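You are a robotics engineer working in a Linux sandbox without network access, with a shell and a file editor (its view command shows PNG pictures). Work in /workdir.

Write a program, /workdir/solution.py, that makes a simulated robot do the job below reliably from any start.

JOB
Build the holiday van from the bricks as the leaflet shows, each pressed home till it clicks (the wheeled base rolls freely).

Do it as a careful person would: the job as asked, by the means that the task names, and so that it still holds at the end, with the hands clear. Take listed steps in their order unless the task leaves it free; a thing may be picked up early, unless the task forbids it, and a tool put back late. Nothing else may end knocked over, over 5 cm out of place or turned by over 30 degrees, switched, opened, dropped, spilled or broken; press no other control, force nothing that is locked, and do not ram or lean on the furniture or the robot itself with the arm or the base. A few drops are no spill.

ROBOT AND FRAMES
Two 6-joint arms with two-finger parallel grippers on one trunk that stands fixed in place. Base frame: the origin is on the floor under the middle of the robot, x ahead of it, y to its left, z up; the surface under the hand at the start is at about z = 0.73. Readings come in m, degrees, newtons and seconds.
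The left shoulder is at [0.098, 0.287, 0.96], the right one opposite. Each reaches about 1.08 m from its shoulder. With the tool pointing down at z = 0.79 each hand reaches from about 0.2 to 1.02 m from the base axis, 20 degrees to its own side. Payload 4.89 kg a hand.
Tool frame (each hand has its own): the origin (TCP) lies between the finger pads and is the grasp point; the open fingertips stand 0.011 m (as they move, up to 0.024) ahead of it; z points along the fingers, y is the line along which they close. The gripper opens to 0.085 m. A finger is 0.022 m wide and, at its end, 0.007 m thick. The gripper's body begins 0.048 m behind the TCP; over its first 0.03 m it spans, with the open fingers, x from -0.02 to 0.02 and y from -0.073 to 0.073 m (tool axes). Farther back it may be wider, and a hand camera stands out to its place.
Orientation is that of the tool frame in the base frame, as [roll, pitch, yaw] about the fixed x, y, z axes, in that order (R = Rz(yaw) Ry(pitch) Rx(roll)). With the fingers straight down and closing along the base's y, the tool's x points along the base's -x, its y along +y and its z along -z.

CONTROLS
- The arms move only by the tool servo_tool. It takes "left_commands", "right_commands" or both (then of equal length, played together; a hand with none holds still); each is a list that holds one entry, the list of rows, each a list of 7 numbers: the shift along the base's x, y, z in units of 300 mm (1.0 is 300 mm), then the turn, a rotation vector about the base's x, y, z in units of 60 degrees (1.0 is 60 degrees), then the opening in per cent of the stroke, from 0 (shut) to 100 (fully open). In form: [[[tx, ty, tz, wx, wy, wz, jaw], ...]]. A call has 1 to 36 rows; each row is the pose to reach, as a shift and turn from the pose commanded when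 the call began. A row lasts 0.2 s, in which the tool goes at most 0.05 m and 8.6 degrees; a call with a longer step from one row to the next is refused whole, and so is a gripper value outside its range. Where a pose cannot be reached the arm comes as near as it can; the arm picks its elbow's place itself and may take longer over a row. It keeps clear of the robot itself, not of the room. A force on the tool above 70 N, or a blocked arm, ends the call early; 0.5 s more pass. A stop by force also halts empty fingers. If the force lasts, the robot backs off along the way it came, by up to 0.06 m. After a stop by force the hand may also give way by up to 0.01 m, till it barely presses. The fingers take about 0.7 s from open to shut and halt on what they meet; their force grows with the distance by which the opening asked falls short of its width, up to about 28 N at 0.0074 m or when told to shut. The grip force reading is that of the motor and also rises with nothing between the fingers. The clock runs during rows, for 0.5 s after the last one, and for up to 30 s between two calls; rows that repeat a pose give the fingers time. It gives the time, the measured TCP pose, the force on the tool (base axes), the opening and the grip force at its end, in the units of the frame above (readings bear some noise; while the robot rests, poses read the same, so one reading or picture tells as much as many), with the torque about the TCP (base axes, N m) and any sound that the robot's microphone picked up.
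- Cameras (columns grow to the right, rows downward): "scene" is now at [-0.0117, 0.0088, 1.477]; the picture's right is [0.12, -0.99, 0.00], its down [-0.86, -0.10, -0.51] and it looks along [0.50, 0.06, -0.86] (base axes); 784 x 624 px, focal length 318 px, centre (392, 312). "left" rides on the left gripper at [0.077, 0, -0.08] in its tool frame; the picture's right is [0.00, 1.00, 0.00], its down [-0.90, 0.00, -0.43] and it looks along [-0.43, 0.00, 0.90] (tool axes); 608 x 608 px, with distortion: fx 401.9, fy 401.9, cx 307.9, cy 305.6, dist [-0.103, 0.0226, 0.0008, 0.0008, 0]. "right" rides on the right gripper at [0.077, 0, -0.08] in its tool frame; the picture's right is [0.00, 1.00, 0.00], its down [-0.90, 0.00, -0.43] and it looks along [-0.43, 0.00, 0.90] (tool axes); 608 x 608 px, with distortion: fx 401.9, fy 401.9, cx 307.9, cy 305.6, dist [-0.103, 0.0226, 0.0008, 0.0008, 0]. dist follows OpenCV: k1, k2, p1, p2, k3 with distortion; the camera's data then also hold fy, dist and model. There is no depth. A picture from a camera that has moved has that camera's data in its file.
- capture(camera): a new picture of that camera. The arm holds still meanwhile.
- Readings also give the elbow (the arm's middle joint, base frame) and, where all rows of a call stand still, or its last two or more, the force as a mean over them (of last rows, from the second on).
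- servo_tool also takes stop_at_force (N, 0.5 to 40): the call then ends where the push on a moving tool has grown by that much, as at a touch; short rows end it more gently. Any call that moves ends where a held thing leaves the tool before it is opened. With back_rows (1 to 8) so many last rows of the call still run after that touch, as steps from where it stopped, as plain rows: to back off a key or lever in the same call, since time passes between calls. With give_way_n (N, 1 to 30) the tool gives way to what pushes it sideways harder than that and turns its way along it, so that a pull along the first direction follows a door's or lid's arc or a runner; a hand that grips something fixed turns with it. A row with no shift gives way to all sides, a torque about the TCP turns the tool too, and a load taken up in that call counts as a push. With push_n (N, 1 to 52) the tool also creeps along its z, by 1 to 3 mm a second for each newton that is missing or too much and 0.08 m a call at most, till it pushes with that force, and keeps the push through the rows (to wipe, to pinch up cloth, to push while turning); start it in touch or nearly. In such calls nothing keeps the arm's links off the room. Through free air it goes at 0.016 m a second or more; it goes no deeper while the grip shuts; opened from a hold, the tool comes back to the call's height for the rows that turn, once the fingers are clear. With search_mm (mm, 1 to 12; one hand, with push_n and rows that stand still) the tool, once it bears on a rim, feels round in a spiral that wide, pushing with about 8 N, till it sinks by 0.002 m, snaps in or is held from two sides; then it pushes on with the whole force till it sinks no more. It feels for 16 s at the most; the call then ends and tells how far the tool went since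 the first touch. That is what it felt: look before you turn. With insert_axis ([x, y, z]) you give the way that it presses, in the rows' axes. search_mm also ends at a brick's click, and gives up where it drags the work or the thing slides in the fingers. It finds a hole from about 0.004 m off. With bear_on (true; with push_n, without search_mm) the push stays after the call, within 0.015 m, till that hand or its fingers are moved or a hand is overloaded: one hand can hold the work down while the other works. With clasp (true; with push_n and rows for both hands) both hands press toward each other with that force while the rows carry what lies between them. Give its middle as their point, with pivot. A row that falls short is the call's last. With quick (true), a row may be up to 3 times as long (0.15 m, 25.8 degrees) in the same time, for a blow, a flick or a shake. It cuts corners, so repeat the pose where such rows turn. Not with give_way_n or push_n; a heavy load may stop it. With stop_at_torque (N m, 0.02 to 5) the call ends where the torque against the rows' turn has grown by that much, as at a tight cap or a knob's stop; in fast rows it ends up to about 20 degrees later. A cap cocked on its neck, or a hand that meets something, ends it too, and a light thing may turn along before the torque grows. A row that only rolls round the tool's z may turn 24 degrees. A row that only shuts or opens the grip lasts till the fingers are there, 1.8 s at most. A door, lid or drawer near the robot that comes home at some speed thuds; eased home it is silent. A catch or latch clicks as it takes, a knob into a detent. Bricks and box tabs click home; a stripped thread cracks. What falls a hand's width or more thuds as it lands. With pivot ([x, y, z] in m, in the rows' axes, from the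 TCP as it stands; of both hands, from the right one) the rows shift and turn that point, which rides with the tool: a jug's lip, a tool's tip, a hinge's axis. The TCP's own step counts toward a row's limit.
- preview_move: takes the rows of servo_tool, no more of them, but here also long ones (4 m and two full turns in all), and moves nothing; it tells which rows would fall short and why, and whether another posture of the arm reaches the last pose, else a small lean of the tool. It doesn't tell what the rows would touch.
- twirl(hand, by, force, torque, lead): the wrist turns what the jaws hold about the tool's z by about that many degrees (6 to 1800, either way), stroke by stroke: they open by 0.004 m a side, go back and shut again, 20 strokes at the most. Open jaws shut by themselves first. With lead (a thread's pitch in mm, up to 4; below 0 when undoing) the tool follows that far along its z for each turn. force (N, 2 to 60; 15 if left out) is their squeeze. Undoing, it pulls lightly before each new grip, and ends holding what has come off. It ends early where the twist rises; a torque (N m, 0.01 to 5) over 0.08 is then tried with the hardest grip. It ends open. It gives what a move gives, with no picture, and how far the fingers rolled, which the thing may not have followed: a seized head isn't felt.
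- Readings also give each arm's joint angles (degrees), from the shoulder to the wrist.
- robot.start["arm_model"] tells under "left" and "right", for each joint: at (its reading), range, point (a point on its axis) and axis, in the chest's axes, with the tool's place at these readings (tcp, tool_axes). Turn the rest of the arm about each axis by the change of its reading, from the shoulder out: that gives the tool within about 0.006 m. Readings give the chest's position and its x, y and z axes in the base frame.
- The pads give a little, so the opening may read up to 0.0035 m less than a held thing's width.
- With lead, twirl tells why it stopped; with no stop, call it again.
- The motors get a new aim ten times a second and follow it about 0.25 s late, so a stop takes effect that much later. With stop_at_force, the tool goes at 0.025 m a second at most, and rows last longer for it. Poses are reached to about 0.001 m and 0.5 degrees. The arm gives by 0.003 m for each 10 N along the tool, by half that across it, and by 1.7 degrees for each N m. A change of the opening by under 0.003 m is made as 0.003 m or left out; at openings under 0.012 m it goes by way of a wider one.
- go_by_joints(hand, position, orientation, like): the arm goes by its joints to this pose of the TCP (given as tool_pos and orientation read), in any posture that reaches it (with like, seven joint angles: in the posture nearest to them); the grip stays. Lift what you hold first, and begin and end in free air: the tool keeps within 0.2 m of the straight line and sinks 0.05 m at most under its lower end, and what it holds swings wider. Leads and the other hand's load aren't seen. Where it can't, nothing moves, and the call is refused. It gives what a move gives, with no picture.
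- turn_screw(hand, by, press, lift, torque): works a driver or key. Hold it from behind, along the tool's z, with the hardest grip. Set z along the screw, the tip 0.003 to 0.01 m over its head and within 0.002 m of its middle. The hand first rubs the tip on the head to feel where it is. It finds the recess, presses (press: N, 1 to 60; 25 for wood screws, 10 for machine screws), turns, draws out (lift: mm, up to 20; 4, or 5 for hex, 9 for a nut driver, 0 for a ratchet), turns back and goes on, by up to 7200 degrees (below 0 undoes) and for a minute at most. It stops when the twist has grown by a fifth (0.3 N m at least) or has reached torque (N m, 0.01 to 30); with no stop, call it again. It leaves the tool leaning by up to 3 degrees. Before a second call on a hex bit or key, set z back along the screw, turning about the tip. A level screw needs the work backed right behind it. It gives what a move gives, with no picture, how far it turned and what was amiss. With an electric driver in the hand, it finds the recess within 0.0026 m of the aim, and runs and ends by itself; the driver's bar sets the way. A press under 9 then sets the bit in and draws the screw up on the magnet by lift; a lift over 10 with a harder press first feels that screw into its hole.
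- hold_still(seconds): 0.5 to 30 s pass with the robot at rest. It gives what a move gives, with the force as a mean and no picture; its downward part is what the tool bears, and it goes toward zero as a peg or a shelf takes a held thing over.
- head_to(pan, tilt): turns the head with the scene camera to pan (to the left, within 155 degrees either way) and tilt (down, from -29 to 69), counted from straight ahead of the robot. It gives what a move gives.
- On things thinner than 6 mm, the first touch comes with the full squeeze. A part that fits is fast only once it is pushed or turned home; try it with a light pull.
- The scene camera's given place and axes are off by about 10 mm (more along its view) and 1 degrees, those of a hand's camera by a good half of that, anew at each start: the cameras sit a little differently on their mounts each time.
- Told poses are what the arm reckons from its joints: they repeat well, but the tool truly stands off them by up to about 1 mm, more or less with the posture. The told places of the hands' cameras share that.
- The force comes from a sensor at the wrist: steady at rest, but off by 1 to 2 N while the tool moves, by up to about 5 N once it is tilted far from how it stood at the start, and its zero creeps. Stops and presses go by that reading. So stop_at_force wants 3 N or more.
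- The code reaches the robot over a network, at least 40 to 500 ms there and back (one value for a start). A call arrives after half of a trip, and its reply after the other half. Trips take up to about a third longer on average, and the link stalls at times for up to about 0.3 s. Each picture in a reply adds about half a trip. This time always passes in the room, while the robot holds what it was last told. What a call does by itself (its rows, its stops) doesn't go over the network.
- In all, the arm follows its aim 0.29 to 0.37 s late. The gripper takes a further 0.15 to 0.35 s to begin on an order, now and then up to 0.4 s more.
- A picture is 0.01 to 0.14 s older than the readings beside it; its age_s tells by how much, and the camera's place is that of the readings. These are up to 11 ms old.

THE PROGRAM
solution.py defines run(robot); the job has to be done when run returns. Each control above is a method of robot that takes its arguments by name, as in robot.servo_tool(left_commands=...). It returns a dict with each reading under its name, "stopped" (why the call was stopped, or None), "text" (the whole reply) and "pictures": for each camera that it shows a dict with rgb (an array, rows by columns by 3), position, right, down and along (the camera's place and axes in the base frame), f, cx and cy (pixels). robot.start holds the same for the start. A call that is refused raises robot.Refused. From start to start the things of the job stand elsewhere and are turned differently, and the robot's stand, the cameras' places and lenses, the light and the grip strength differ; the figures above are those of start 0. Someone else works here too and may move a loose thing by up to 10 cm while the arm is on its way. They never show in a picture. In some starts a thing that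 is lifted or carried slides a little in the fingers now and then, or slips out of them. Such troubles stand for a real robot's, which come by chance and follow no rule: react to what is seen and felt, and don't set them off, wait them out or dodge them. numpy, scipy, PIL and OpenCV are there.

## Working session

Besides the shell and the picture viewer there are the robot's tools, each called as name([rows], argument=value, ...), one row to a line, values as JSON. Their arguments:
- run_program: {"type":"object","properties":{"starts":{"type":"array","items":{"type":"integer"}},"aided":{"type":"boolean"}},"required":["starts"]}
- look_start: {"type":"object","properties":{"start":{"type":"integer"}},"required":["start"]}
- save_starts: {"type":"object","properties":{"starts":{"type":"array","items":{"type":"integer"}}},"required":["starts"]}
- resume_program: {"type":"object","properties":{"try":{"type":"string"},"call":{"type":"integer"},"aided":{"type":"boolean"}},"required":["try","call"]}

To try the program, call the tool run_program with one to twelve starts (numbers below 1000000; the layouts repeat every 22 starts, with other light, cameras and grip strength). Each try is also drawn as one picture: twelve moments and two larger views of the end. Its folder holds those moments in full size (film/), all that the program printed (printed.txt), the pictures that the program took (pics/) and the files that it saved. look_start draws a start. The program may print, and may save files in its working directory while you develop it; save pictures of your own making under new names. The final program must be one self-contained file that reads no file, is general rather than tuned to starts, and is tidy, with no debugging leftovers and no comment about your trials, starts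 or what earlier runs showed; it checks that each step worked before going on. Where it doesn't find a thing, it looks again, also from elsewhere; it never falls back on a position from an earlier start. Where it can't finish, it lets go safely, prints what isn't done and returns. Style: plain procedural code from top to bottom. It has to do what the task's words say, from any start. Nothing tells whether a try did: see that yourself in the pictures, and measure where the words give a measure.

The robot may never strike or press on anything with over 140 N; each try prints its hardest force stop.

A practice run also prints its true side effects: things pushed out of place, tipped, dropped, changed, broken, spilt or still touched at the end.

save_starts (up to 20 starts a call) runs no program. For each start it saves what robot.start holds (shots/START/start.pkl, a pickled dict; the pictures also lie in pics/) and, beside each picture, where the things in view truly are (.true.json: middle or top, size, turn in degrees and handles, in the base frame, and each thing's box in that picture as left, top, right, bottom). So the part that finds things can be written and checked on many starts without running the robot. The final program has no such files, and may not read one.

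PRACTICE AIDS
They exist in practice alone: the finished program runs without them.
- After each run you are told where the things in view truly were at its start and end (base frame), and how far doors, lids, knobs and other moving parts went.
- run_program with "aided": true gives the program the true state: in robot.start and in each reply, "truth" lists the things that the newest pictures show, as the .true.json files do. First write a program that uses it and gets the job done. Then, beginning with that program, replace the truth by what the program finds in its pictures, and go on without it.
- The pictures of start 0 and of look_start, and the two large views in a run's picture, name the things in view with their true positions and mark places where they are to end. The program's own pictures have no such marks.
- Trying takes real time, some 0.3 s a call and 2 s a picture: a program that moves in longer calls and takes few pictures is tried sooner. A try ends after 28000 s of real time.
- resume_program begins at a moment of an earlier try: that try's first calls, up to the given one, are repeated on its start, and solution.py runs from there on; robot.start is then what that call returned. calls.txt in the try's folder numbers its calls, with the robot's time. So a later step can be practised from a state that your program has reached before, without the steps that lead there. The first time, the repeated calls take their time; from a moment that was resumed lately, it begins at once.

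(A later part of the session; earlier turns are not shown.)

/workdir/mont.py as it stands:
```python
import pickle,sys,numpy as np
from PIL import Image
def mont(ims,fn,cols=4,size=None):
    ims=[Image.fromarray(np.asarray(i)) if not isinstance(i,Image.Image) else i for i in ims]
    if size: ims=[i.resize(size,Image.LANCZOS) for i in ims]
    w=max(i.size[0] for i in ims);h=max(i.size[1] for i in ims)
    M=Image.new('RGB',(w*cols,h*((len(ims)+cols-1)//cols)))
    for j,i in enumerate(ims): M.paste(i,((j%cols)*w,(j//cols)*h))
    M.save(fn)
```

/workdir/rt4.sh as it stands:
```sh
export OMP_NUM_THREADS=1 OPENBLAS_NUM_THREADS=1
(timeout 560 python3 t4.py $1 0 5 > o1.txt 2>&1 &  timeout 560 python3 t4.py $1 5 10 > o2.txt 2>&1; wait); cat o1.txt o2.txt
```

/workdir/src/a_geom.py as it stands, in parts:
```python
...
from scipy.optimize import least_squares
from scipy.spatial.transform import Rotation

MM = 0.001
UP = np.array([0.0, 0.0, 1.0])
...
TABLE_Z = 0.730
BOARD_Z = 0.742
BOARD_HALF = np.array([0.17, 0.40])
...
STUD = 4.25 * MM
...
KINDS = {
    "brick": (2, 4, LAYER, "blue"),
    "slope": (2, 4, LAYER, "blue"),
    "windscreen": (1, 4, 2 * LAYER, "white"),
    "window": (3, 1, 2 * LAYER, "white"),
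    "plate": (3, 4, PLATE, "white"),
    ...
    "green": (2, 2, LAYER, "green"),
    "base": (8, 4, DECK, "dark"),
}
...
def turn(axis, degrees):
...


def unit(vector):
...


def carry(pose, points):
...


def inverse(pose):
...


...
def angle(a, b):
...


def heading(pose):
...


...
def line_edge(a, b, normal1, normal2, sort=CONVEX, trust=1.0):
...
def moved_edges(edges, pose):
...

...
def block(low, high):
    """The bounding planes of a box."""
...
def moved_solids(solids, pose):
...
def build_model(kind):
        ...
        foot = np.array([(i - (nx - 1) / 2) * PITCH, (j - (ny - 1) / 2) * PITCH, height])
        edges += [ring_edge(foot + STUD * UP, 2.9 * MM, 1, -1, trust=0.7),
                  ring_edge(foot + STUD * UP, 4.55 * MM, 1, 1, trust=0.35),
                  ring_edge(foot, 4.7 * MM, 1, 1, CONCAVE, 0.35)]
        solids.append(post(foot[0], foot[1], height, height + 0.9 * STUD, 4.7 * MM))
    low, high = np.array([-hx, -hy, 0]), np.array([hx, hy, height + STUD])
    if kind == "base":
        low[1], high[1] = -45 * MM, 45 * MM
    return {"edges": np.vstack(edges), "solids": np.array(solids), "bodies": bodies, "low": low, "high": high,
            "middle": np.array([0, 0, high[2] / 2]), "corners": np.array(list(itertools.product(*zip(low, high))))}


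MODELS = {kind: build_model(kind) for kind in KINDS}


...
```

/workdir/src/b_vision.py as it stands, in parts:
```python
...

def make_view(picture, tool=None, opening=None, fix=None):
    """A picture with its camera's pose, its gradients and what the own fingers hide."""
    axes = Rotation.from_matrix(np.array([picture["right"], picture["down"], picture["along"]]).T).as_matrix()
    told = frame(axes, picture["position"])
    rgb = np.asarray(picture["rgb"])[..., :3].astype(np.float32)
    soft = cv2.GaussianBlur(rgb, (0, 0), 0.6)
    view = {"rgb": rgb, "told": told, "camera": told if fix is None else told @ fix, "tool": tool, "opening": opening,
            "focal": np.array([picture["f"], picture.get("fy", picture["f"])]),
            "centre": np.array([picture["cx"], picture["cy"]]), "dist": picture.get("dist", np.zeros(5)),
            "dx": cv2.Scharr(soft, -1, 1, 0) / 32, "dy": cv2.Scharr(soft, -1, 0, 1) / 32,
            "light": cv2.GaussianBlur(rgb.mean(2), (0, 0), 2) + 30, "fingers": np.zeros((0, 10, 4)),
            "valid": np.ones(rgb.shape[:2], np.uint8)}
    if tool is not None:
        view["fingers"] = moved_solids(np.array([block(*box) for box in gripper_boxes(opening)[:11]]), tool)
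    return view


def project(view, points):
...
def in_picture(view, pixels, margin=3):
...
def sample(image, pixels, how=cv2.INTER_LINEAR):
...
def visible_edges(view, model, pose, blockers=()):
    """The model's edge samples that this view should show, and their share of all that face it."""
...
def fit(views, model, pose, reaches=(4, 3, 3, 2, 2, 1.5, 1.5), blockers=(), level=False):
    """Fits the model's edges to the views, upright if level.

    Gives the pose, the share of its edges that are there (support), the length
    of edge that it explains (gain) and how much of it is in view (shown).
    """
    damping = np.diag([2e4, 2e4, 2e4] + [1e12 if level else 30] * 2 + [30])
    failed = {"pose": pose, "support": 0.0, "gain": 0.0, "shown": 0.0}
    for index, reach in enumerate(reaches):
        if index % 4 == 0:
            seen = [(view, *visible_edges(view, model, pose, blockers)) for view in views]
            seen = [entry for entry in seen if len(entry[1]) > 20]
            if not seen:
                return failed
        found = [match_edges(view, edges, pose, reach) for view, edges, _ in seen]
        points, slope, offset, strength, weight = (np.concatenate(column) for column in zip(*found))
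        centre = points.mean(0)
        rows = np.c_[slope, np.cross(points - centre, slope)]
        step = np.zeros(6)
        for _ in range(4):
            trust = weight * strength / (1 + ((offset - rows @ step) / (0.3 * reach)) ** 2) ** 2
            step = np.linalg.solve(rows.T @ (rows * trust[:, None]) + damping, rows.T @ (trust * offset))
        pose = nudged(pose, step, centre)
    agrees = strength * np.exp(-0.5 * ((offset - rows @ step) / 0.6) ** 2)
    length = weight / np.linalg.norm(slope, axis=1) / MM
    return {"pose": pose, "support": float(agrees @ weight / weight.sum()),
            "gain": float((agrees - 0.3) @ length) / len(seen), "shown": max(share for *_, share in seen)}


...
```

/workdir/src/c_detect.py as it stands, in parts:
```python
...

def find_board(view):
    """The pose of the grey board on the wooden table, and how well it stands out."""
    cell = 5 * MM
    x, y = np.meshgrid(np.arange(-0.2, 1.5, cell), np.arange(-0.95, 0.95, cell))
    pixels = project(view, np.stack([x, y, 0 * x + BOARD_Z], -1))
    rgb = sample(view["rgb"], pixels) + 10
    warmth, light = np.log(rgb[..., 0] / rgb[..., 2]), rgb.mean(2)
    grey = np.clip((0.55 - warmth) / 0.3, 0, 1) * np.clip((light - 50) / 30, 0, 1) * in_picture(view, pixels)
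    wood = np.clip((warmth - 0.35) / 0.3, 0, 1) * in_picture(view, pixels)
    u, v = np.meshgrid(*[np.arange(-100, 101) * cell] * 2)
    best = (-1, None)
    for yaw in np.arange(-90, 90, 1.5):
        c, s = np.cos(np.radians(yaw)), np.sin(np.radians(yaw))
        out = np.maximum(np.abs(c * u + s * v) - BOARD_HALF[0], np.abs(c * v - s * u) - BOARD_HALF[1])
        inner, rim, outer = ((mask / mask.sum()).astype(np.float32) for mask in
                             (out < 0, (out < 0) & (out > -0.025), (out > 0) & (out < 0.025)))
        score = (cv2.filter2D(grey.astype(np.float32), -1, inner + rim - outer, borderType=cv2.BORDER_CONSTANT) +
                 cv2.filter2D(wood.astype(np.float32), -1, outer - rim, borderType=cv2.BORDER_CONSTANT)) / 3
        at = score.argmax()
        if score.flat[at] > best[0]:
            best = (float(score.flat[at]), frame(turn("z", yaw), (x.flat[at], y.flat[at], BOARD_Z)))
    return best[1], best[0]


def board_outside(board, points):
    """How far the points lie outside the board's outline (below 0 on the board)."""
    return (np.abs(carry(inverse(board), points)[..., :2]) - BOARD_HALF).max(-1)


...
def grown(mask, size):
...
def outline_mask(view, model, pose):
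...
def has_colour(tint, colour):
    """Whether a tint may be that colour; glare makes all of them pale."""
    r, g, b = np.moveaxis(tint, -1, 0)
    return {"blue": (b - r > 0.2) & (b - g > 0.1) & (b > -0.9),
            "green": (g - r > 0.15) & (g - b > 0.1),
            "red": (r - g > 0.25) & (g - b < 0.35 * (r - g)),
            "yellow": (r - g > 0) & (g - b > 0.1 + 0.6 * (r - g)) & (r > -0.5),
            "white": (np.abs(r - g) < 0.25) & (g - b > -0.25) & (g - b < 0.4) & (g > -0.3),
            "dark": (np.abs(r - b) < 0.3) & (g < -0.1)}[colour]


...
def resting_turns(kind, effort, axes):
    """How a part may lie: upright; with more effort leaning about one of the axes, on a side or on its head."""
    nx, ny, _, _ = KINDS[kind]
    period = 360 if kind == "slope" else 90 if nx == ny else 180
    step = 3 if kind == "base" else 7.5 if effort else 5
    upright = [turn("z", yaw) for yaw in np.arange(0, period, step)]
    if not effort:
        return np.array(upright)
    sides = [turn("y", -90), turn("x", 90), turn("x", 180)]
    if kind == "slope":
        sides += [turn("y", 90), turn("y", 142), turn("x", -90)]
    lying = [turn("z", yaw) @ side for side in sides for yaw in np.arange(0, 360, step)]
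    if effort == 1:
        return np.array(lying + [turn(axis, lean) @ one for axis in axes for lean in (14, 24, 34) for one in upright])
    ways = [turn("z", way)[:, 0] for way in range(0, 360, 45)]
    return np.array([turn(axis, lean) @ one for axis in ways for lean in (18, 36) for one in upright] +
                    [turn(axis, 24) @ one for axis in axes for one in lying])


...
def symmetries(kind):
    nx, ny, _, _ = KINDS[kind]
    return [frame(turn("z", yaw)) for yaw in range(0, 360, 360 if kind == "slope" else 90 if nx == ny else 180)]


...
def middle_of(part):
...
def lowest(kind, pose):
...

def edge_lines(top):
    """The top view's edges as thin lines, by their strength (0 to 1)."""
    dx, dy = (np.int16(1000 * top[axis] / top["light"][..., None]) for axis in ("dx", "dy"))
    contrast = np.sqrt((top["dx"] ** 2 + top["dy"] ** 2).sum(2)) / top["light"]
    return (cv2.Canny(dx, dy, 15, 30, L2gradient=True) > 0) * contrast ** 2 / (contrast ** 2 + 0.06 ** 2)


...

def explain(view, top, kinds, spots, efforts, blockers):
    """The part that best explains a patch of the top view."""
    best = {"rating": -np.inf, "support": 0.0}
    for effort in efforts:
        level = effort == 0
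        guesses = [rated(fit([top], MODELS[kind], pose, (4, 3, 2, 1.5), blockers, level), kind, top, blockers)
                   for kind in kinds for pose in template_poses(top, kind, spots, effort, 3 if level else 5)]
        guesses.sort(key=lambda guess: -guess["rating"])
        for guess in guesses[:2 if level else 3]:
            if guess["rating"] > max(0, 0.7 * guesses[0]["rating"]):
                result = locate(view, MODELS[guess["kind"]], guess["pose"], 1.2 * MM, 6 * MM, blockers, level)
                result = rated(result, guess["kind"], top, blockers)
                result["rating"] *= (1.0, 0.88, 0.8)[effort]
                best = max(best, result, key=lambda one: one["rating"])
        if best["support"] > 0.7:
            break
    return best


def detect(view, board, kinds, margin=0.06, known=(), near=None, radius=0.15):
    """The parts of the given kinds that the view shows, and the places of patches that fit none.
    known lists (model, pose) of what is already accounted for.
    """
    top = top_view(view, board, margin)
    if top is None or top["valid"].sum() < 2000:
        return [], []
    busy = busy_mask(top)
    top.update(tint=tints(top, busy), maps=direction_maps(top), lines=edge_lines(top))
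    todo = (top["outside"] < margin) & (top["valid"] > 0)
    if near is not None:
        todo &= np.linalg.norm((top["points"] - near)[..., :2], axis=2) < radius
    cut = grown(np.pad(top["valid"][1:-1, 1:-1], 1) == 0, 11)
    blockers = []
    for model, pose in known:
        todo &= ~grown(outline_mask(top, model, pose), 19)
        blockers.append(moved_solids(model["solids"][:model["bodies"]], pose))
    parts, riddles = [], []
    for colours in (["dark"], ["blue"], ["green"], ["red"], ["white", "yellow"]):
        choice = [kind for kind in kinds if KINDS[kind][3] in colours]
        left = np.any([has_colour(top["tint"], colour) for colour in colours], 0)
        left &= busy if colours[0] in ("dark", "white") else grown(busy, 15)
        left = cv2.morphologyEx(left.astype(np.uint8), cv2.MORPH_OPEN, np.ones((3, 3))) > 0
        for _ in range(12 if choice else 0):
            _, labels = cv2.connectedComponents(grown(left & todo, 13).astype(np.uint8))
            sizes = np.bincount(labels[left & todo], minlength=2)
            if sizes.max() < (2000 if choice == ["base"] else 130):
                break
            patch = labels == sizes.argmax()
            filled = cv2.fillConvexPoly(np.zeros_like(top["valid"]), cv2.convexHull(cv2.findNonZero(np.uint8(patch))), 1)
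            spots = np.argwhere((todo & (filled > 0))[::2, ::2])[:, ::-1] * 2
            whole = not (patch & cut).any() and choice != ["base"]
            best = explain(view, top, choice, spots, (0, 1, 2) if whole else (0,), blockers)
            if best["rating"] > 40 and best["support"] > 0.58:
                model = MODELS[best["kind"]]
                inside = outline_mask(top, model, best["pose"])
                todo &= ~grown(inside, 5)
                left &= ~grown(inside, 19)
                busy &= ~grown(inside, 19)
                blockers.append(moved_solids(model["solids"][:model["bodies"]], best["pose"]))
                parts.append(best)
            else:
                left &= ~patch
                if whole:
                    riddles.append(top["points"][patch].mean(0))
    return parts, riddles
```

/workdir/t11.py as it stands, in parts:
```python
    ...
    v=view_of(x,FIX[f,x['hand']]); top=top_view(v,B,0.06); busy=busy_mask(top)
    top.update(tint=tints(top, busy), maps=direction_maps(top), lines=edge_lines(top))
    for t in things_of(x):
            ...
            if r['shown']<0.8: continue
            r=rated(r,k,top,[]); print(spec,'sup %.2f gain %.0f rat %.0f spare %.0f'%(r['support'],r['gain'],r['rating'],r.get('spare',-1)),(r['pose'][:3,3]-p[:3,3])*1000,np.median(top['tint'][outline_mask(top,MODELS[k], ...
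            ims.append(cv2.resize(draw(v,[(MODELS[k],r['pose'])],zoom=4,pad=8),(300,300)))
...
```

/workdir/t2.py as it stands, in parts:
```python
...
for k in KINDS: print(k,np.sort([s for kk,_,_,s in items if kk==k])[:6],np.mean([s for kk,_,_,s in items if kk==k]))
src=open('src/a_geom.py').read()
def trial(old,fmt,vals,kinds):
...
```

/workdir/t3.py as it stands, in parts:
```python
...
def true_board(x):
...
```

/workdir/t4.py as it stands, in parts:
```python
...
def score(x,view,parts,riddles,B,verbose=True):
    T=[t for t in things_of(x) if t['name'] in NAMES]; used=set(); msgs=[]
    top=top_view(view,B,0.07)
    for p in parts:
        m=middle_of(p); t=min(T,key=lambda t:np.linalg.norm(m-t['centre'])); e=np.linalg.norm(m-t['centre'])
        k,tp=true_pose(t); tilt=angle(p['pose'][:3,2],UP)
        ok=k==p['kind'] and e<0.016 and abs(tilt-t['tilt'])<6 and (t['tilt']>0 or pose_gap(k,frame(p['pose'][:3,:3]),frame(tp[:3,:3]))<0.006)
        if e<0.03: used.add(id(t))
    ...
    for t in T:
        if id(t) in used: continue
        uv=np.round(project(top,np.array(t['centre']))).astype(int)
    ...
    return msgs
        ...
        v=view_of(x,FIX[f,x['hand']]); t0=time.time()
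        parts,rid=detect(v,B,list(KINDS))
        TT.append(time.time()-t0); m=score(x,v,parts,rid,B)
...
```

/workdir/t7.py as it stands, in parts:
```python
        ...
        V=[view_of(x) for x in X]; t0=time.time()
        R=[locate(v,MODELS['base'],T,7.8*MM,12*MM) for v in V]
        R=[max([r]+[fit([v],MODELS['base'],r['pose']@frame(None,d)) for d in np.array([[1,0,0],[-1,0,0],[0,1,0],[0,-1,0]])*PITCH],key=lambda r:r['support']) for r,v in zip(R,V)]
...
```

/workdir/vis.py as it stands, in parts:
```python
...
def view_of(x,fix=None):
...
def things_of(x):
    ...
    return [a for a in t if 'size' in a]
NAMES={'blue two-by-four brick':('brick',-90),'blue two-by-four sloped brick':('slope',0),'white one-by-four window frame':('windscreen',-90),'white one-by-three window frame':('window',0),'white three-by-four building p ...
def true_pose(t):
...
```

View /workdir/pics/a.png

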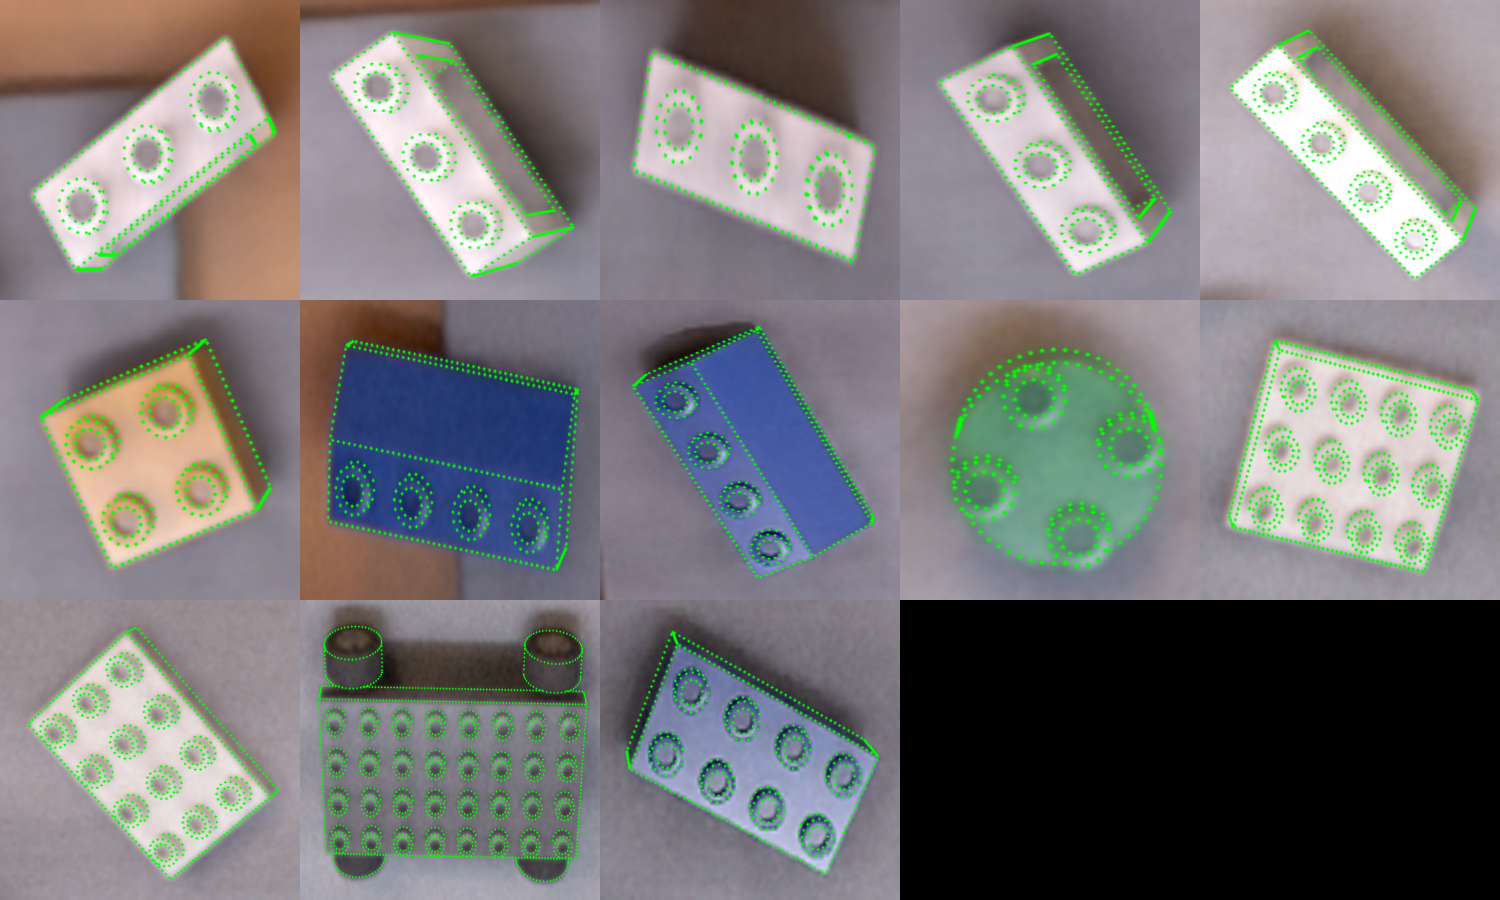

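```bash
cd /workdir; python3 - <<'E'
s=open('src/a_geom.py').read()
s=s.replace("from scipy.spatial.transform","from scipy.spatial import cKDTree\nfrom scipy.spatial.transform")
open('src/a_geom.py','w').write(s)
s=open('src/b_vision.py').read()
s=s.replace('''    Gives the pose, the share of its edges that are there (support), the length
    of edge that it explains (gain) and how much of it is in view (shown).''','''    Gives the pose, the share of its edges that are there (support) and how much
    of it is in view (shown).''').replace('"gain": 0.0, ','')
s=s.replace('''    length = weight / np.linalg.norm(slope, axis=1) / MM
    return {"pose": pose, "support": float(agrees @ weight / weight.sum()),
            "gain": float((agrees - 0.3) @ length) / len(seen), "shown": max(share for *_, share in seen)}''','''    return {"pose": pose, "support": float(agrees @ weight / weight.sum()), "shown": max(share for *_, share in seen)}''')
open('src/b_vision.py','w').write(s)
s=open('src/c_detect.py').read()
a=s.index('def edge_lines'); b=s.index('def explain')
s=s[:a]+'''def edge_pixels(top):
    """The top view's edge pixels, the way that each runs and its strength (0 to 1)."""
    dx, dy = (np.int16(1000 * top[axis] / top["light"][..., None]) for axis in ("dx", "dy"))
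    row, column = np.nonzero(cv2.Canny(dx, dy, 12, 24, L2gradient=True) * top["valid"])
    slopes = dx[row, column] + 1j * dy[row, column]
    across, contrast = np.angle((slopes ** 2).sum(1)) / 2, np.linalg.norm(slopes, axis=1) / 1000
    return np.c_[column, row], np.c_[-np.sin(across), np.cos(across)], contrast ** 2 / (contrast ** 2 + 0.04 ** 2)


def rated(result, kind, top, blockers):
    """Rates a fit by the edge pixels that it explains and those that it leaves over, if colour and height are right."""
    model, pose = MODELS[kind], result["pose"]
    inside = outline_mask(top, model, pose) & (top["valid"] > 0)
    edges = moved_edges(visible_edges(top, model, pose, blockers)[0], pose)
    if not (len(edges) > 20 and inside.any() and TABLE_Z - 18 * MM < lowest(kind, pose) < BOARD_Z + 22 * MM and
            has_colour(np.median(top["tint"][inside], 0), KINDS[kind][3])):
        return dict(result, kind=kind, rating=-np.inf)
    pixels = project(top, edges[:, :3])
    along = unit(project(top, edges[:, :3] + MM * edges[:, 3:6]) - pixels)
    close = grown(inside, 3)[top["edges"][0][:, 1], top["edges"][0][:, 0]]
    spots, ways, strength = (column[close] for column in top["edges"])
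    distance, index = cKDTree(pixels).query(spots, 6)
    agrees = (np.exp(-0.5 * (np.maximum(distance - 0.9, 0) / 0.6) ** 2) * (along[index] * ways[:, None]).sum(2) ** 4).max(1)
    spare = strength @ (distance[:, 0] > 2.5)
    return dict(result, kind=kind, spare=spare, rating=strength @ agrees * (0.4 + result["support"]) - spare)


'''+s[b:]
s=s.replace("lines=edge_lines(top)","edges=edge_pixels(top)")
s=s.replace('''    sides = [turn("y", -90), turn("x", 90), turn("x", 180)]
''','''    sides = [turn("x", 180)] + ([] if kind == "plate" else [turn("y", -90), turn("x", 90)])
''')
s=s.replace('best["support"] > 0.58','best["support"] > 0.5').replace('''        if best["support"] > 0.7:
            break''','''        if best["support"] > 0.62 and best["spare"] < 0.08 * best["rating"] and (effort or stands_firm(best, top["board"])):
            break''')
s=s.replace('''def explain(''','''def stands_firm(part, board):
    """Whether an upright part has its weight well over the board, at the board's height."""
    return board_outside(board, middle_of(part)) < -15 * MM and abs(part["pose"][2, 3] - BOARD_Z) < 5 * MM


def explain(''')
open('src/c_detect.py','w').write(s)
E
sed -i 's/lines=edge_lines(top)/edges=edge_pixels(top)/; s/gain %.0f //; s/r\[.gain.\],//' t11.py
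bash rt4.sh survey
```

```text
007_start0/d 1 9 1 10.1s ['WRONG slope (true brick tilt 90) e=1 tilt=89 sup=0.69 rat=240 spare=0']
009_start1/d 1 9 2 9.7s ['WRONG yellow (true brick tilt 90) e=188 tilt=92 sup=0.52 rat=41 spare=47']
time [ 9.52 12.75 16.42] 149 [[   0.54    0.56    0.61    0.71    0.85    0.91]
 [ 177.76  208.82  245.18  534.39 1836.44 2049.97]
 [   0.      0.      0.     13.28  285.4   575.9 ]]
009_start39/ 2 11 1 17.4s ['MISSED yellow tilt 23']
009_start39/ 16 11 0 13.8s ['WRONG slope (true base tilt 0) e=198 tilt=86 sup=0.72 rat=42 spare=84']
009_start4/d 17 5 0 4.5s ['WRONG windscreen (true brick tilt 0) e=147 tilt=78 sup=0.60 rat=78 spare=15']
time [ 9.95 13.99 17.62] 153 [[   0.52    0.53    0.59    0.72    0.84    0.9 ]
 [ 178.9   224.26  243.67  541.5  1775.33 1951.71]
 [   0.      0.      0.94   17.15  316.04  595.79]]
```

```bash
cd /workdir; sed -i 's/best\["rating"\] > 40/best["rating"] > 110/' src/c_detect.py; python3 - <<'E'
s=open('/workdir/t4.py').read()
s=s.replace("parts,rid=detect(v,B,list(KINDS))","near=np.array(x['tag']['centre']) if tag=='close' else None\n        parts,rid=detect(v,B,list(KINDS) if near is None else list(KINDS),near=near,radius=0.1)")
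s=s.replace("        if id(t) in used: continue","        if id(t) in used or isinstance(x['tag'],dict) and np.linalg.norm(np.array(t['centre'])-x['tag']['centre'])>0.07: continue")
open('/workdir/t4.py','w').write(s)
E
bash rt4.sh close
```

```text
007_start0/d 8 3 2 5.0s ['WRONG window (true windscreen tilt 0) e=8 tilt=0 sup=0.83 rat=282 spare=4']
007_start0/d 9 1 3 6.6s ['WRONG slope (true brick tilt 90) e=1 tilt=89 sup=0.67 rat=300 spare=8']
007_start0/d 11 3 0 2.7s ['WRONG windscreen (true window tilt 0) e=7 tilt=0 sup=0.58 rat=286 spare=32']
007_start3/d 9 2 1 6.5s ['WRONG window (true windscreen tilt 0) e=7 tilt=0 sup=0.66 rat=455 spare=52']
009_start13/ 10 3 0 2.7s ['WRONG brick (true brick tilt 0) e=17 tilt=0 sup=0.51 rat=313 spare=48']
009_start13/ 12 1 0 0.5s ['MISSED window tilt 90']
009_start13/ 25 2 2 3.5s ['WRONG brick (true brick tilt 0) e=16 tilt=0 sup=0.52 rat=255 spare=47']
time [2.17 4.38 7.73] 118 [[  0.57   0.63   0.68   0.82   0.88   0.92]
 [200.3  209.84 256.72 523.99 823.44 868.92]
 [  0.     0.65   1.78  15.45  68.49  83.17]]
009_start19/ 8 5 0 3.7s ['WRONG window (true windscreen tilt 0) e=8 tilt=0 sup=0.72 rat=314 spare=17']
009_start21/ 12 3 1 4.7s ['WRONG window (true windscreen tilt 0) e=8 tilt=0 sup=0.77 rat=519 spare=38']
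009_start21/ 27 2 1 2.9s ['WRONG brick (true brick tilt 0) e=16 tilt=0 sup=0.50 rat=342 spare=23']
009_start39/ 9 3 1 2.6s ['WRONG window (true windscreen tilt 0) e=9 tilt=0 sup=0.71 rat=423 spare=32']
009_start4/d 15 2 1 3.6s ['WRONG window (true window tilt 22) e=4 tilt=158 sup=0.71 rat=268 spare=132']
time [2.08 4.54 6.12] 142 [[  0.51   0.55   0.65   0.81   0.88   0.91]
 [174.4  237.22 277.07 521.82 780.62 846.31]
 [  0.     0.98   2.01  18.54  61.77 128.14]]
```

```bash
cd /workdir; python3 - <<'E'
s=open('src/c_detect.py').read()
s=s.replace('''    if near is not None:
        todo &= np.linalg.norm((top["points"] - near)[..., :2], axis=2) < radius
''','''    wanted = True if near is None else np.linalg.norm((top["points"] - near)[..., :2], axis=2) < radius
''')
s=s.replace("sizes = np.bincount(labels[left & todo], minlength=2)","sizes = np.bincount(labels[left & todo & wanted], minlength=2)")
open('src/c_detect.py','w').write(s)
E
bash rt4.sh close; python3 -c "
from mont import *
mont([Image.open('pics/a0.png'),Image.open('pics/a5.png')],'pics/a.png',1)"
```

```text
007_start0/d 9 3 0 1.4s ['WRONG slope (true brick tilt 90) e=1 tilt=89 sup=0.67 rat=300 spare=8']
009_start1/d 11 2 1 5.9s ['WRONG windscreen (true window tilt 0) e=8 tilt=0 sup=0.59 rat=503 spare=80']
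009_start13/ 12 1 0 0.4s ['MISSED window tilt 90']
time [0.83 3.19 6.17] 133 [[   0.57    0.63    0.7     0.82    0.88    0.92]
 [ 200.3   212.09  284.42  565.02  832.6  1342.56]
 [   0.      0.66    1.88   16.77   71.6   453.97]]
009_start4/d 9 3 0 1.3s ['WRONG window (true windscreen tilt 0) e=7 tilt=0 sup=0.75 rat=322 spare=16']
009_start4/d 14 5 0 0.9s ['WRONG window (true windscreen tilt 0) e=8 tilt=0 sup=0.91 rat=403 spare=17']
time [1.23 2.88 5.61] 163 [[  0.55   0.59   0.66   0.81   0.88   0.91]
 [161.33 207.   277.06 570.63 794.24 846.7 ]
 [  0.     0.     1.66  20.76  62.42 128.14]]
```

View /workdir/pics/a.png

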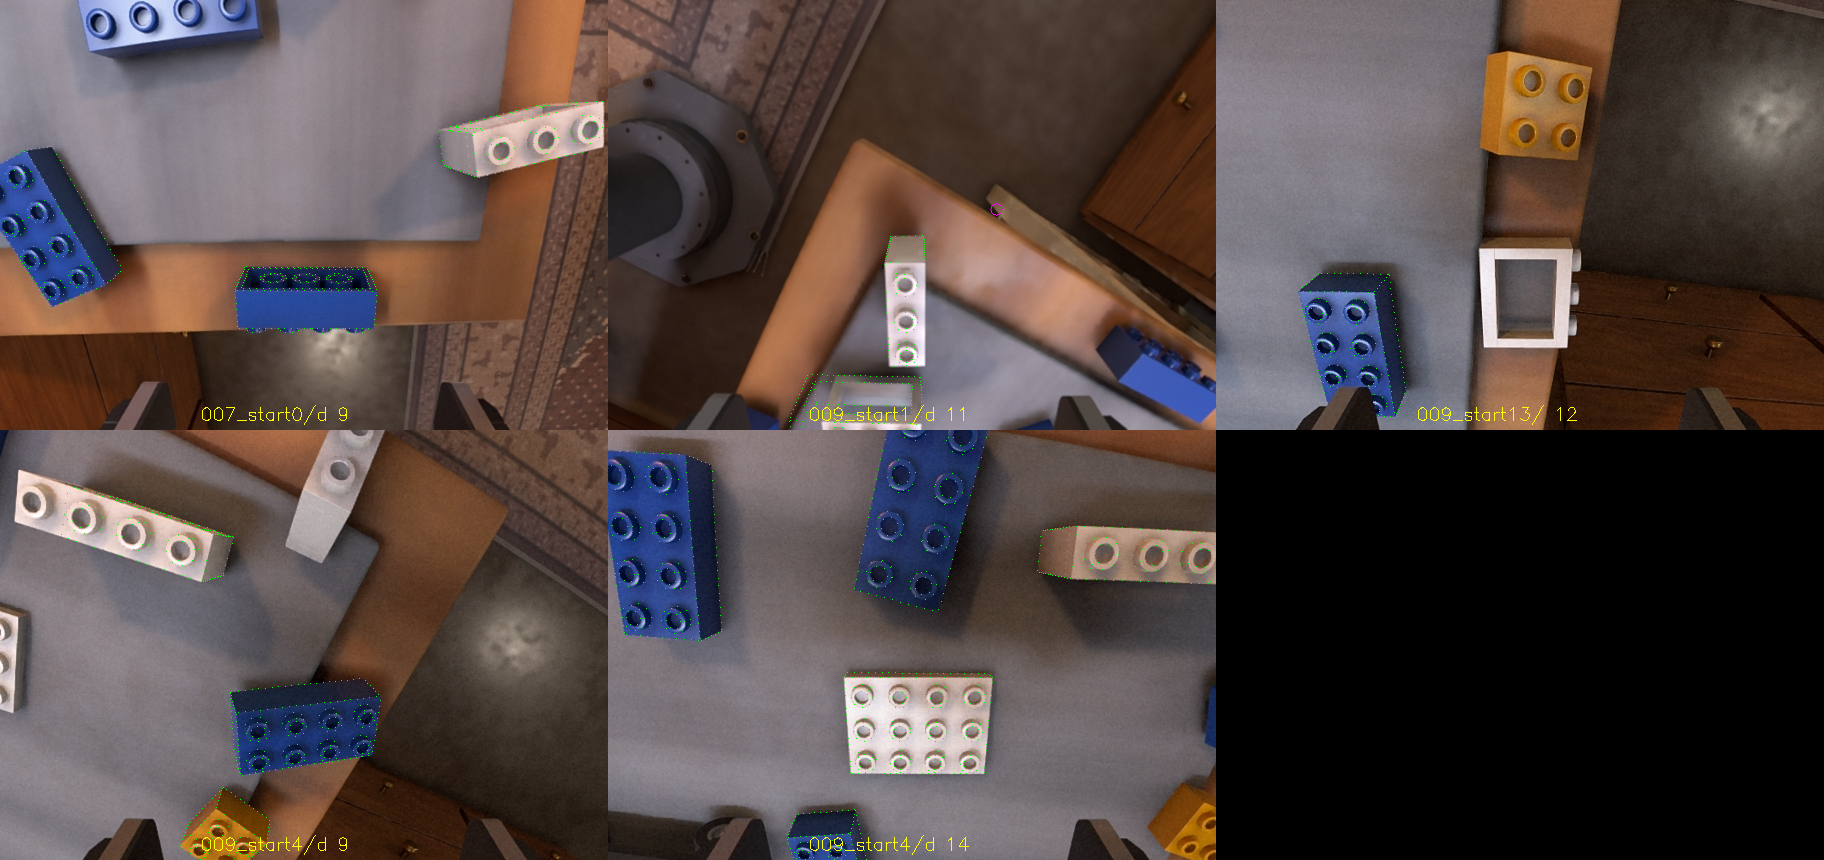

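```bash
cd /workdir; python3 - <<'E'
s=open('src/c_detect.py').read()
s=s.replace('''        left &= busy if colours[0] in ("dark", "white") else grown(busy, 15)
''','''        left &= (busy if colours[0] == "dark" else grown(busy, 15) if colours[0] != "white" else
                 busy | grown(busy, 41) & (top["tint"][..., 1] > 0.2))
''')
open('src/c_detect.py','w').write(s)
E
bash rt4.sh close
cat > t12.py <<'E'
from vis import *
from t3 import true_board
import json
s=pickle.load(open('shots/0/start.pkl','rb')); print(s['arm_model']['right']); print(s['arm_model'].keys(), [k for k in s])
for i in range(22):
    s=pickle.load(open(f'shots/{i}/start.pkl','rb')); tr=json.load(open(f'shots/{i}/pics/000_scene.true.json'))
    B=true_board({'truth':tr}); I=inverse(B)
    P=np.array([t['centre'] for t in tr['things'] if t['name'] in NAMES]); L=carry(I,P)
    print(i,B[:2,3],round(heading(B)),'van',P[0,:2],'L',carry(I,s['left_tool_pos']),'R',carry(I,s['right_tool_pos']),L[:,:2].min(0),L[:,:2].max(0),round(s['chest position'][2],3))
E
python3 t12.py
```

```text
007_start0/d 9 3 0 1.4s ['WRONG slope (true brick tilt 90) e=1 tilt=89 sup=0.67 rat=300 spare=8']
009_start13/ 12 1 0 0.5s ['MISSED window tilt 90']
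time [1.01 3.4  6.08] 134 [[   0.57    0.63    0.7     0.82    0.88    0.92]
 [ 200.3   212.22  284.46  565.78  832.44 1342.56]
 [   0.      0.66    1.88   16.95   71.58  453.97]]
009_start4/d 9 3 0 1.2s ['WRONG window (true windscreen tilt 0) e=7 tilt=0 sup=0.75 rat=322 spare=16']
009_start4/d 14 5 0 0.9s ['WRONG window (true windscreen tilt 0) e=8 tilt=0 sup=0.91 rat=403 spare=17']
time [1.26 2.71 5.16] 163 [[  0.55   0.59   0.66   0.81   0.88   0.91]
 [161.33 207.   277.06 570.63 794.24 846.7 ]
 [  0.     0.     1.66  20.76  62.42 128.14]]
{'at': [13.63, 16.07, 0.0, 92.24, 108.32, 89.96, 13.61], 'range': [[-170.0, 170.0], [-95.0, 112.0], [0.0, 0.0], [2.0, 164.0], [-66.0, 273.0], [-170.0, 170.0], [-175.0, 175.0]], 'point': [[0.06, -0.42, 0.0], [0.0275, -0.2859, 0.0], [0.0275, -0.2859, 0.0], [0.1727, -0.3855, 0.4084], [0.5343, -0.2978, 0.2853], [0.5044, -0.1743, 0.2853], [0.6016, -0.1507, 0.1853]], 'axis': [[0.0, 0.0, 1.0], [-0.2357, 0.9718, 0.0], [0.0, 0.0, 0.0], [-0.2357, 0.9718, 0.0], [0.2357, -0.9718, 0.0], [-0.9718, -0.2357, -0.0002], [0.0, 0.0007, -1.0]], 'slides': [False, False, False, False, False, False, False], 'tcp': [0.6016, -0.1506, 0.0432], 'tool_axes': [[-1.0, -0.0005, 0.0], [-0.0005, 1.0, 0.0007], [0.0, 0.0007, -1.0]]}
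dict_keys(['left', 'right']) ['stopped', 'text', 'time_s', 'left_tool_pos', 'left_orientation', 'left_wrist_force', 'left_torque', 'left_opening', 'left_grasp_force', 'left_joint angles', 'left_elbow', 'right_tool_pos', 'right_orientation', 'right_wrist_force', 'right_torque', 'right_opening', 'right_grasp_force', 'right_joint angles', 'right_elbow', 'chest position', 'chest axes', 'head pan, tilt', 'pictures', 'arm_model']
0 [0.44 0.01] -2 van [0.51 0.11] L [0.12 0.42 0.3 ] R [ 0.16 -0.16  0.26] [-0.17 -0.38] [0.06 0.43] 0.96
1 [0.6  0.04] -2 van [0.67 0.14] L [-0.07  0.22  0.33] R [-0.03 -0.27  0.35] [-0.19 -0.46] [0.06 0.31] 0.96
2 [0.68 0.09] 44 van [0.65 0.21] L [0.18 0.27 0.35] R [-0.25 -0.06  0.31] [-0.19 -0.41] [0.06 0.39] 0.96
3 [0.7  0.09] 45 van [0.67 0.2 ] L [0.14 0.22 0.28] R [-0.29 -0.25  0.32] [-0.18 -0.41] [0.06 0.41] 0.96
4 [0.46 0.02] 0 van [0.52 0.12] L [0.05 0.28 0.35] R [ 0.12 -0.2   0.33] [-0.19 -0.34] [0.06 0.41] 0.96
5 [0.59 0.02] -1 van [0.66 0.12] L [0.04 0.25 0.31] R [-0.05 -0.17  0.35] [-0.16 -0.37] [0.06 0.37] 0.96
6 [ 0.5  -0.03] 0 van [0.57 0.07] L [0.07 0.33 0.36] R [ 0.04 -0.11  0.29] [-0.17 -0.42] [0.06 0.36] 0.96
7 [0.7  0.08] 45 van [0.67 0.2 ] L [0.03 0.25 0.31] R [-0.29 -0.06  0.32] [-0.16 -0.42] [0.06 0.38] 0.96
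8 [ 0.5  -0.02] -1 van [0.56 0.08] L [0.19 0.31 0.29] R [ 0.12 -0.13  0.35] [-0.18 -0.35] [0.06 0.38] 0.96
9 [0.5  0.02] 0 van [0.57 0.12] L [0.12 0.28 0.26] R [ 0.04 -0.16  0.36] [-0.19 -0.37] [0.06 0.39] 0.96
10 [ 0.6  -0.03] 0 van [0.67 0.07] L [0.08 0.35 0.31] R [-0.   -0.27  0.29] [-0.16 -0.28] [0.06 0.42] 0.96
11 [ 0.46 -0.08] 0 van [0.52 0.02] L [0.09 0.21 0.32] R [ 0.15 -0.25  0.35] [-0.19 -0.35] [0.06 0.4 ] 0.96
12 [ 0.6  -0.03] 0 van [0.67 0.07] L [0.01 0.32 0.27] R [-0.03 -0.23  0.32] [-0.18 -0.39] [0.06 0.41] 0.96
13 [ 0.39 -0.08] 0 van [0.45 0.03] L [0.14 0.25 0.28] R [ 0.22 -0.31  0.29] [-0.16 -0.37] [0.06 0.42] 0.96
14 [ 0.55 -0.03] 0 van [0.62 0.07] L [-0.06  0.28  0.36] R [ 0.01 -0.15  0.27] [-0.19 -0.34] [0.06 0.41] 0.96
15 [0.55 0.  ] 0 van [0.61 0.11] L [-0.02  0.19  0.31] R [ 0.02 -0.26  0.33] [-0.19 -0.38] [0.06 0.41] 0.96
16 [0.55 0.02] 0 van [0.62 0.12] L [0.06 0.31 0.3 ] R [-0.03 -0.22  0.33] [-0.16 -0.4 ] [0.06 0.4 ] 0.96
17 [0.75 0.1 ] 45 van [0.72 0.21] L [-0.    0.24  0.34] R [-0.39 -0.06  0.33] [-0.18 -0.41] [0.06 0.35] 0.96
18 [ 0.5  -0.08] 0 van [0.57 0.02] L [0.03 0.25 0.35] R [ 0.1  -0.34  0.26] [-0.19 -0.4 ] [0.06 0.42] 0.96
19 [0.7  0.09] 45 van [0.67 0.2 ] L [0.07 0.31 0.35] R [-0.29 -0.11  0.3 ] [-0.2  -0.36] [0.06 0.41] 0.96
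20 [0.5  0.02] -1 van [0.56 0.12] L [0.09 0.27 0.36] R [ 0.1  -0.26  0.32] [-0.19 -0.41] [0.06 0.41] 0.96
21 [ 0.46 -0.03] 0 van [0.52 0.07] L [0.2  0.41 0.28] R [ 0.15 -0.13  0.32] [-0.19 -0.36] [0.06 0.41] 0.96
```

```bash
cd /workdir; sed -i 's/"base"/"van"/g' src/*.py && sed -i "s/('base',0)/('van',0)/" vis.py && sed -i "s/MODELS\['base'\]/MODELS['van']/g; s/MODELS\[\"base\"\]/MODELS[\"van\"]/" t7.py
python3 - <<'E'
s=open('src/a_geom.py').read()
s=s.replace('''    return {"edges": np.vstack(edges), "solids": np.array(solids), "bodies": bodies, "low": low, "high": high,
            "middle": np.array([0, 0, high[2] / 2]), "corners": np.array(list(itertools.product(*zip(low, high))))}


MODELS = {kind: build_model(kind) for kind in KINDS}
''','''    return packed(np.vstack(edges), np.array(solids[:bodies]), np.array(solids[bodies:]), box_skin(low, high))


def box_skin(low, high):
    """Points all over the faces of a box."""
    ticks = [np.linspace(a, b, 2 + int((b - a) / (5 * MM))) for a, b in zip(low, high)]
    points = np.array(list(itertools.product(*ticks)))
    return points[((points == low) | (points == high)).any(1)]


def packed(edges, bodies, studs, skin):
    low, high = skin.min(0), skin.max(0)
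    return {"edges": edges, "bodies": bodies, "studs": studs, "solids": np.concatenate([bodies, studs]), "skin": skin,
            "high": high, "middle": (low + high) / 2, "corners": np.array(list(itertools.product(*zip(low, high))))}


def within(points, solids, margin=0.0):
    """Which of the points lie in one of the convex solids."""
    return (solids[..., :3] @ points.T < solids[..., 3, None] + margin).all(1).any(0)


def joined(van, kind, seat):
    """The model of the van with one more part on it."""
    part = MODELS[kind]
    cover = moved_solids(block(part["corners"][0], part["high"] - STUD * UP)[None], seat)
    tops = np.array([[(s[0, 3] - s[4, 3]) / 2, (s[2, 3] - s[6, 3]) / 2, s[8, 3]] for s in van["studs"]])
    return packed(np.r_[van["edges"][~within(van["edges"][:, :3] + MM * UP, cover, -0.5 * MM)],
                        moved_edges(part["edges"][part["edges"][:, 8] + part["edges"][:, 11] > -1.5], seat)],
                  np.r_[van["bodies"], moved_solids(part["bodies"], seat)],
                  np.r_[van["studs"][~within(tops, cover)], moved_solids(part["studs"], seat)],
                  np.r_[van["skin"], carry(seat, part["skin"])])


MODELS = {kind: build_model(kind) for kind in KINDS}
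''')
open('src/a_geom.py','w').write(s)

s=open('src/b_vision.py').read()
s=s.replace('''def make_view(picture, tool=None, opening=None, fix=None):
    """A picture with its camera's pose, its gradients and what the own fingers hide."""''','''def make_view(picture, tool=None, opening=None, fix=None):
    """A picture with its camera's pose, its gradients and the own fingers that hide some of it."""''')
open('src/b_vision.py','w').write(s)

s=open('src/c_detect.py').read()
s=s.replace('moved_solids(model["solids"][:model["bodies"]], pose)','moved_solids(model["bodies"], pose)').replace('moved_solids(model["solids"][:model["bodies"]], best["pose"])','moved_solids(model["bodies"], best["pose"])')
a=s.index('def find_board'); b=s.index('    u, v = np.meshgrid')
s=s[:a]+'''def find_board(views):
    """The pose of the grey board on the wooden table, and how well it stands out."""
    cell = 5 * MM
    x, y = np.meshgrid(np.arange(-0.2, 1.5, cell), np.arange(-0.95, 0.95, cell))
    grey, wood = np.zeros((2, *x.shape), np.float32)
    for view in views:
        pixels = project(view, np.stack([x, y, 0 * x + BOARD_Z], -1))
        rgb, seen = sample(view["rgb"], pixels) + 10, in_picture(view, pixels)
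        warmth, light = np.log(rgb[..., 0] / rgb[..., 2]), rgb.mean(2)
        grey = np.maximum(grey, np.clip((0.55 - warmth) / 0.3, 0, 1) * np.clip((light - 50) / 30, 0, 1) * seen)
        wood = np.maximum(wood, np.clip((warmth - 0.35) / 0.3, 0, 1) * seen)
'''+s[b:]
s=s.replace('grey.astype(np.float32)','grey').replace('wood.astype(np.float32)','wood')
s=s.replace('''def board_outside(''','''def refine_board(views, board):
    """Fits the board's upper rim to the views."""
    corners = np.array([(-1, -1, 0), (1, -1, 0), (1, 1, 0), (-1, 1, 0)]) * np.r_[BOARD_HALF, 0]
    rim = np.vstack([line_edge(a, b, UP, UP)[::3] for a, b in zip(corners, np.roll(corners, 1, 0))])
    model = {"edges": rim, "solids": block((-0.1, -0.1, -0.02), (0.1, 0.1, -0.01))[None]}
    return fit(views, model, board, (10, 8, 6, 4, 3, 2), level=True)


def board_outside(''')
s=s.replace('''    period = 360 if kind == "slope" else 90 if nx == ny else 180
    step''','''    period = 360 / len(symmetries(kind))
    step''').replace('''    nx, ny, _, _ = KINDS[kind]
    period''','''    period''')
s=s.replace('''range(0, 360, 360 if kind == "slope" else''','''range(0, 360, 360 if kind in ("slope", "van") else''')
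s=s.replace('''            "dark": (np.abs(r - b) < 0.3) & (g < -0.1)}[colour]''','''            "any": np.ones(r.shape, bool)}[colour]''').replace('["dark"]','["any"]').replace('== "dark"','== "any"')
open('src/c_detect.py','w').write(s)
s=open('src/a_geom.py').read().replace('DECK, "dark"','DECK, "any"'); open('src/a_geom.py','w').write(s)
E
cat > t13.py <<'E'
from vis import *
from t3 import true_board
import time
FIX=pickle.load(open('fix.pkl','rb'))
for f in sorted(glob.glob('runs/00[79]_*/data.pkl')):
    d=pickle.load(open(f,'rb'))['data']; T=true_board(d[0]); t0=time.time()
    B0,s0=find_board([make_view(d[0]['pic'])])
    V=[view_of(x,FIX[f,x['hand']]) for x in d if x['tag']=='survey']
    B,sc=find_board(V); r=refine_board(V,B)
    e=lambda B:'%s %.1f'%(np.round(carry(inverse(T),B[:3,3])*1000,1),heading(B)-heading(T))
    t1=time.time()
    v=view_of([x for x in d if x['tag']=='survey'][1]); P,_=detect(v,B0,['van']); t=true_pose([t for t in things_of(d[0]) if 'base' in t['name']][0])[1]
    print(f[9:17],e(B0),'%.2f |'%s0,e(B),'%.2f |'%sc,e(r['pose']),'%.2f'%r['support'],'%.1f %.1fs'%(t1-t0,time.time()-t1),[(np.round((p['pose']-t)[:3,3]*1000),round(p['support'],2),round(p['rating'])) for p in P])
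E
python3 t13.py
```

```text
start0/d [ 5.6 -1.   0. ] -1.0 0.81 | [ 0.6 -1.2  0. ] 2.0 0.88 | [ 2.   0.4 -2.3] 0.8 0.56 2.8 2.9s [(array([  5.,  -3., -10.]), 0.64, 1727)]
start3/d [  7.3 -55.    0. ] 0.0 0.80 | [0.2 1.6 0. ] 0.0 0.85 | [ 1.8  1.7 -2.8] 0.2 0.41 2.6 3.0s [(array([-9., -3., -2.]), 0.63, 1772)]
start1/d [ 14.7 -89.7   0. ] 2.0 0.83 | [   5.5 -115.1    0. ] 2.0 0.89 | [   5.9 -116.1   -2.8] 2.0 0.53 2.7 2.7s [(array([-0., -4.,  8.]), 0.61, 1765)]
start13/ [ -8. -13.   0.] 0.0 0.70 | [ 2. -3.  0.] 0.0 0.83 | [ 1.3 -0.6 -2.1] 0.0 0.46 2.7 4.4s [(array([-6.,  3.,  4.]), 0.71, 1678)]
start18/ [-5. 15.  0.] 1.5 0.71 | [0. 0. 0.] 0.0 0.85 | [ 0.1  0.7 -2.7] 0.0 0.56 2.7 2.8s [(array([ 8.,  1., -0.]), 0.63, 1740)]
start19/ [  7.3 -19.6   0. ] 1.5 0.78 | [0.2 1.6 0. ] 0.0 0.85 | [ 0.4 -1.3 -2.8] 0.0 0.73 2.6 4.2s [(array([10., -7., -3.]), 0.66, 1805)]
start21/ [20.  0.  0.] 0.0 0.88 | [0. 0. 0.] 0.0 0.92 | [ 1.5  1.3 -2.3] -0.0 0.56 2.7 3.3s [(array([  4.,  -1., -12.]), 0.65, 1714)]
start24/ [ 25.6 -16.7   0. ] 1.0 0.72 | [0.5 0.5 0. ] 1.0 0.83 | [ 1.2 -1.4 -2.5] 0.4 0.66 2.5 4.2s [(array([ 1., -3.,  3.]), 0.72, 1953)]
start39/ [20.  -6.9  0. ] 1.5 0.78 | [-1.2  0.2  0. ] 0.0 0.86 | [ 0.9 -1.7 -3.1] 0.4 0.66 2.6 3.0s [(array([ 4.,  3., -5.]), 0.54, 1264)]
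start4/d [  0. -15.   0.] 0.0 0.91 | [0. 0. 0.] 0.0 0.93 | [ 0.7 -0.9 -3.1] 0.1 0.78 2.7 2.8s []
```

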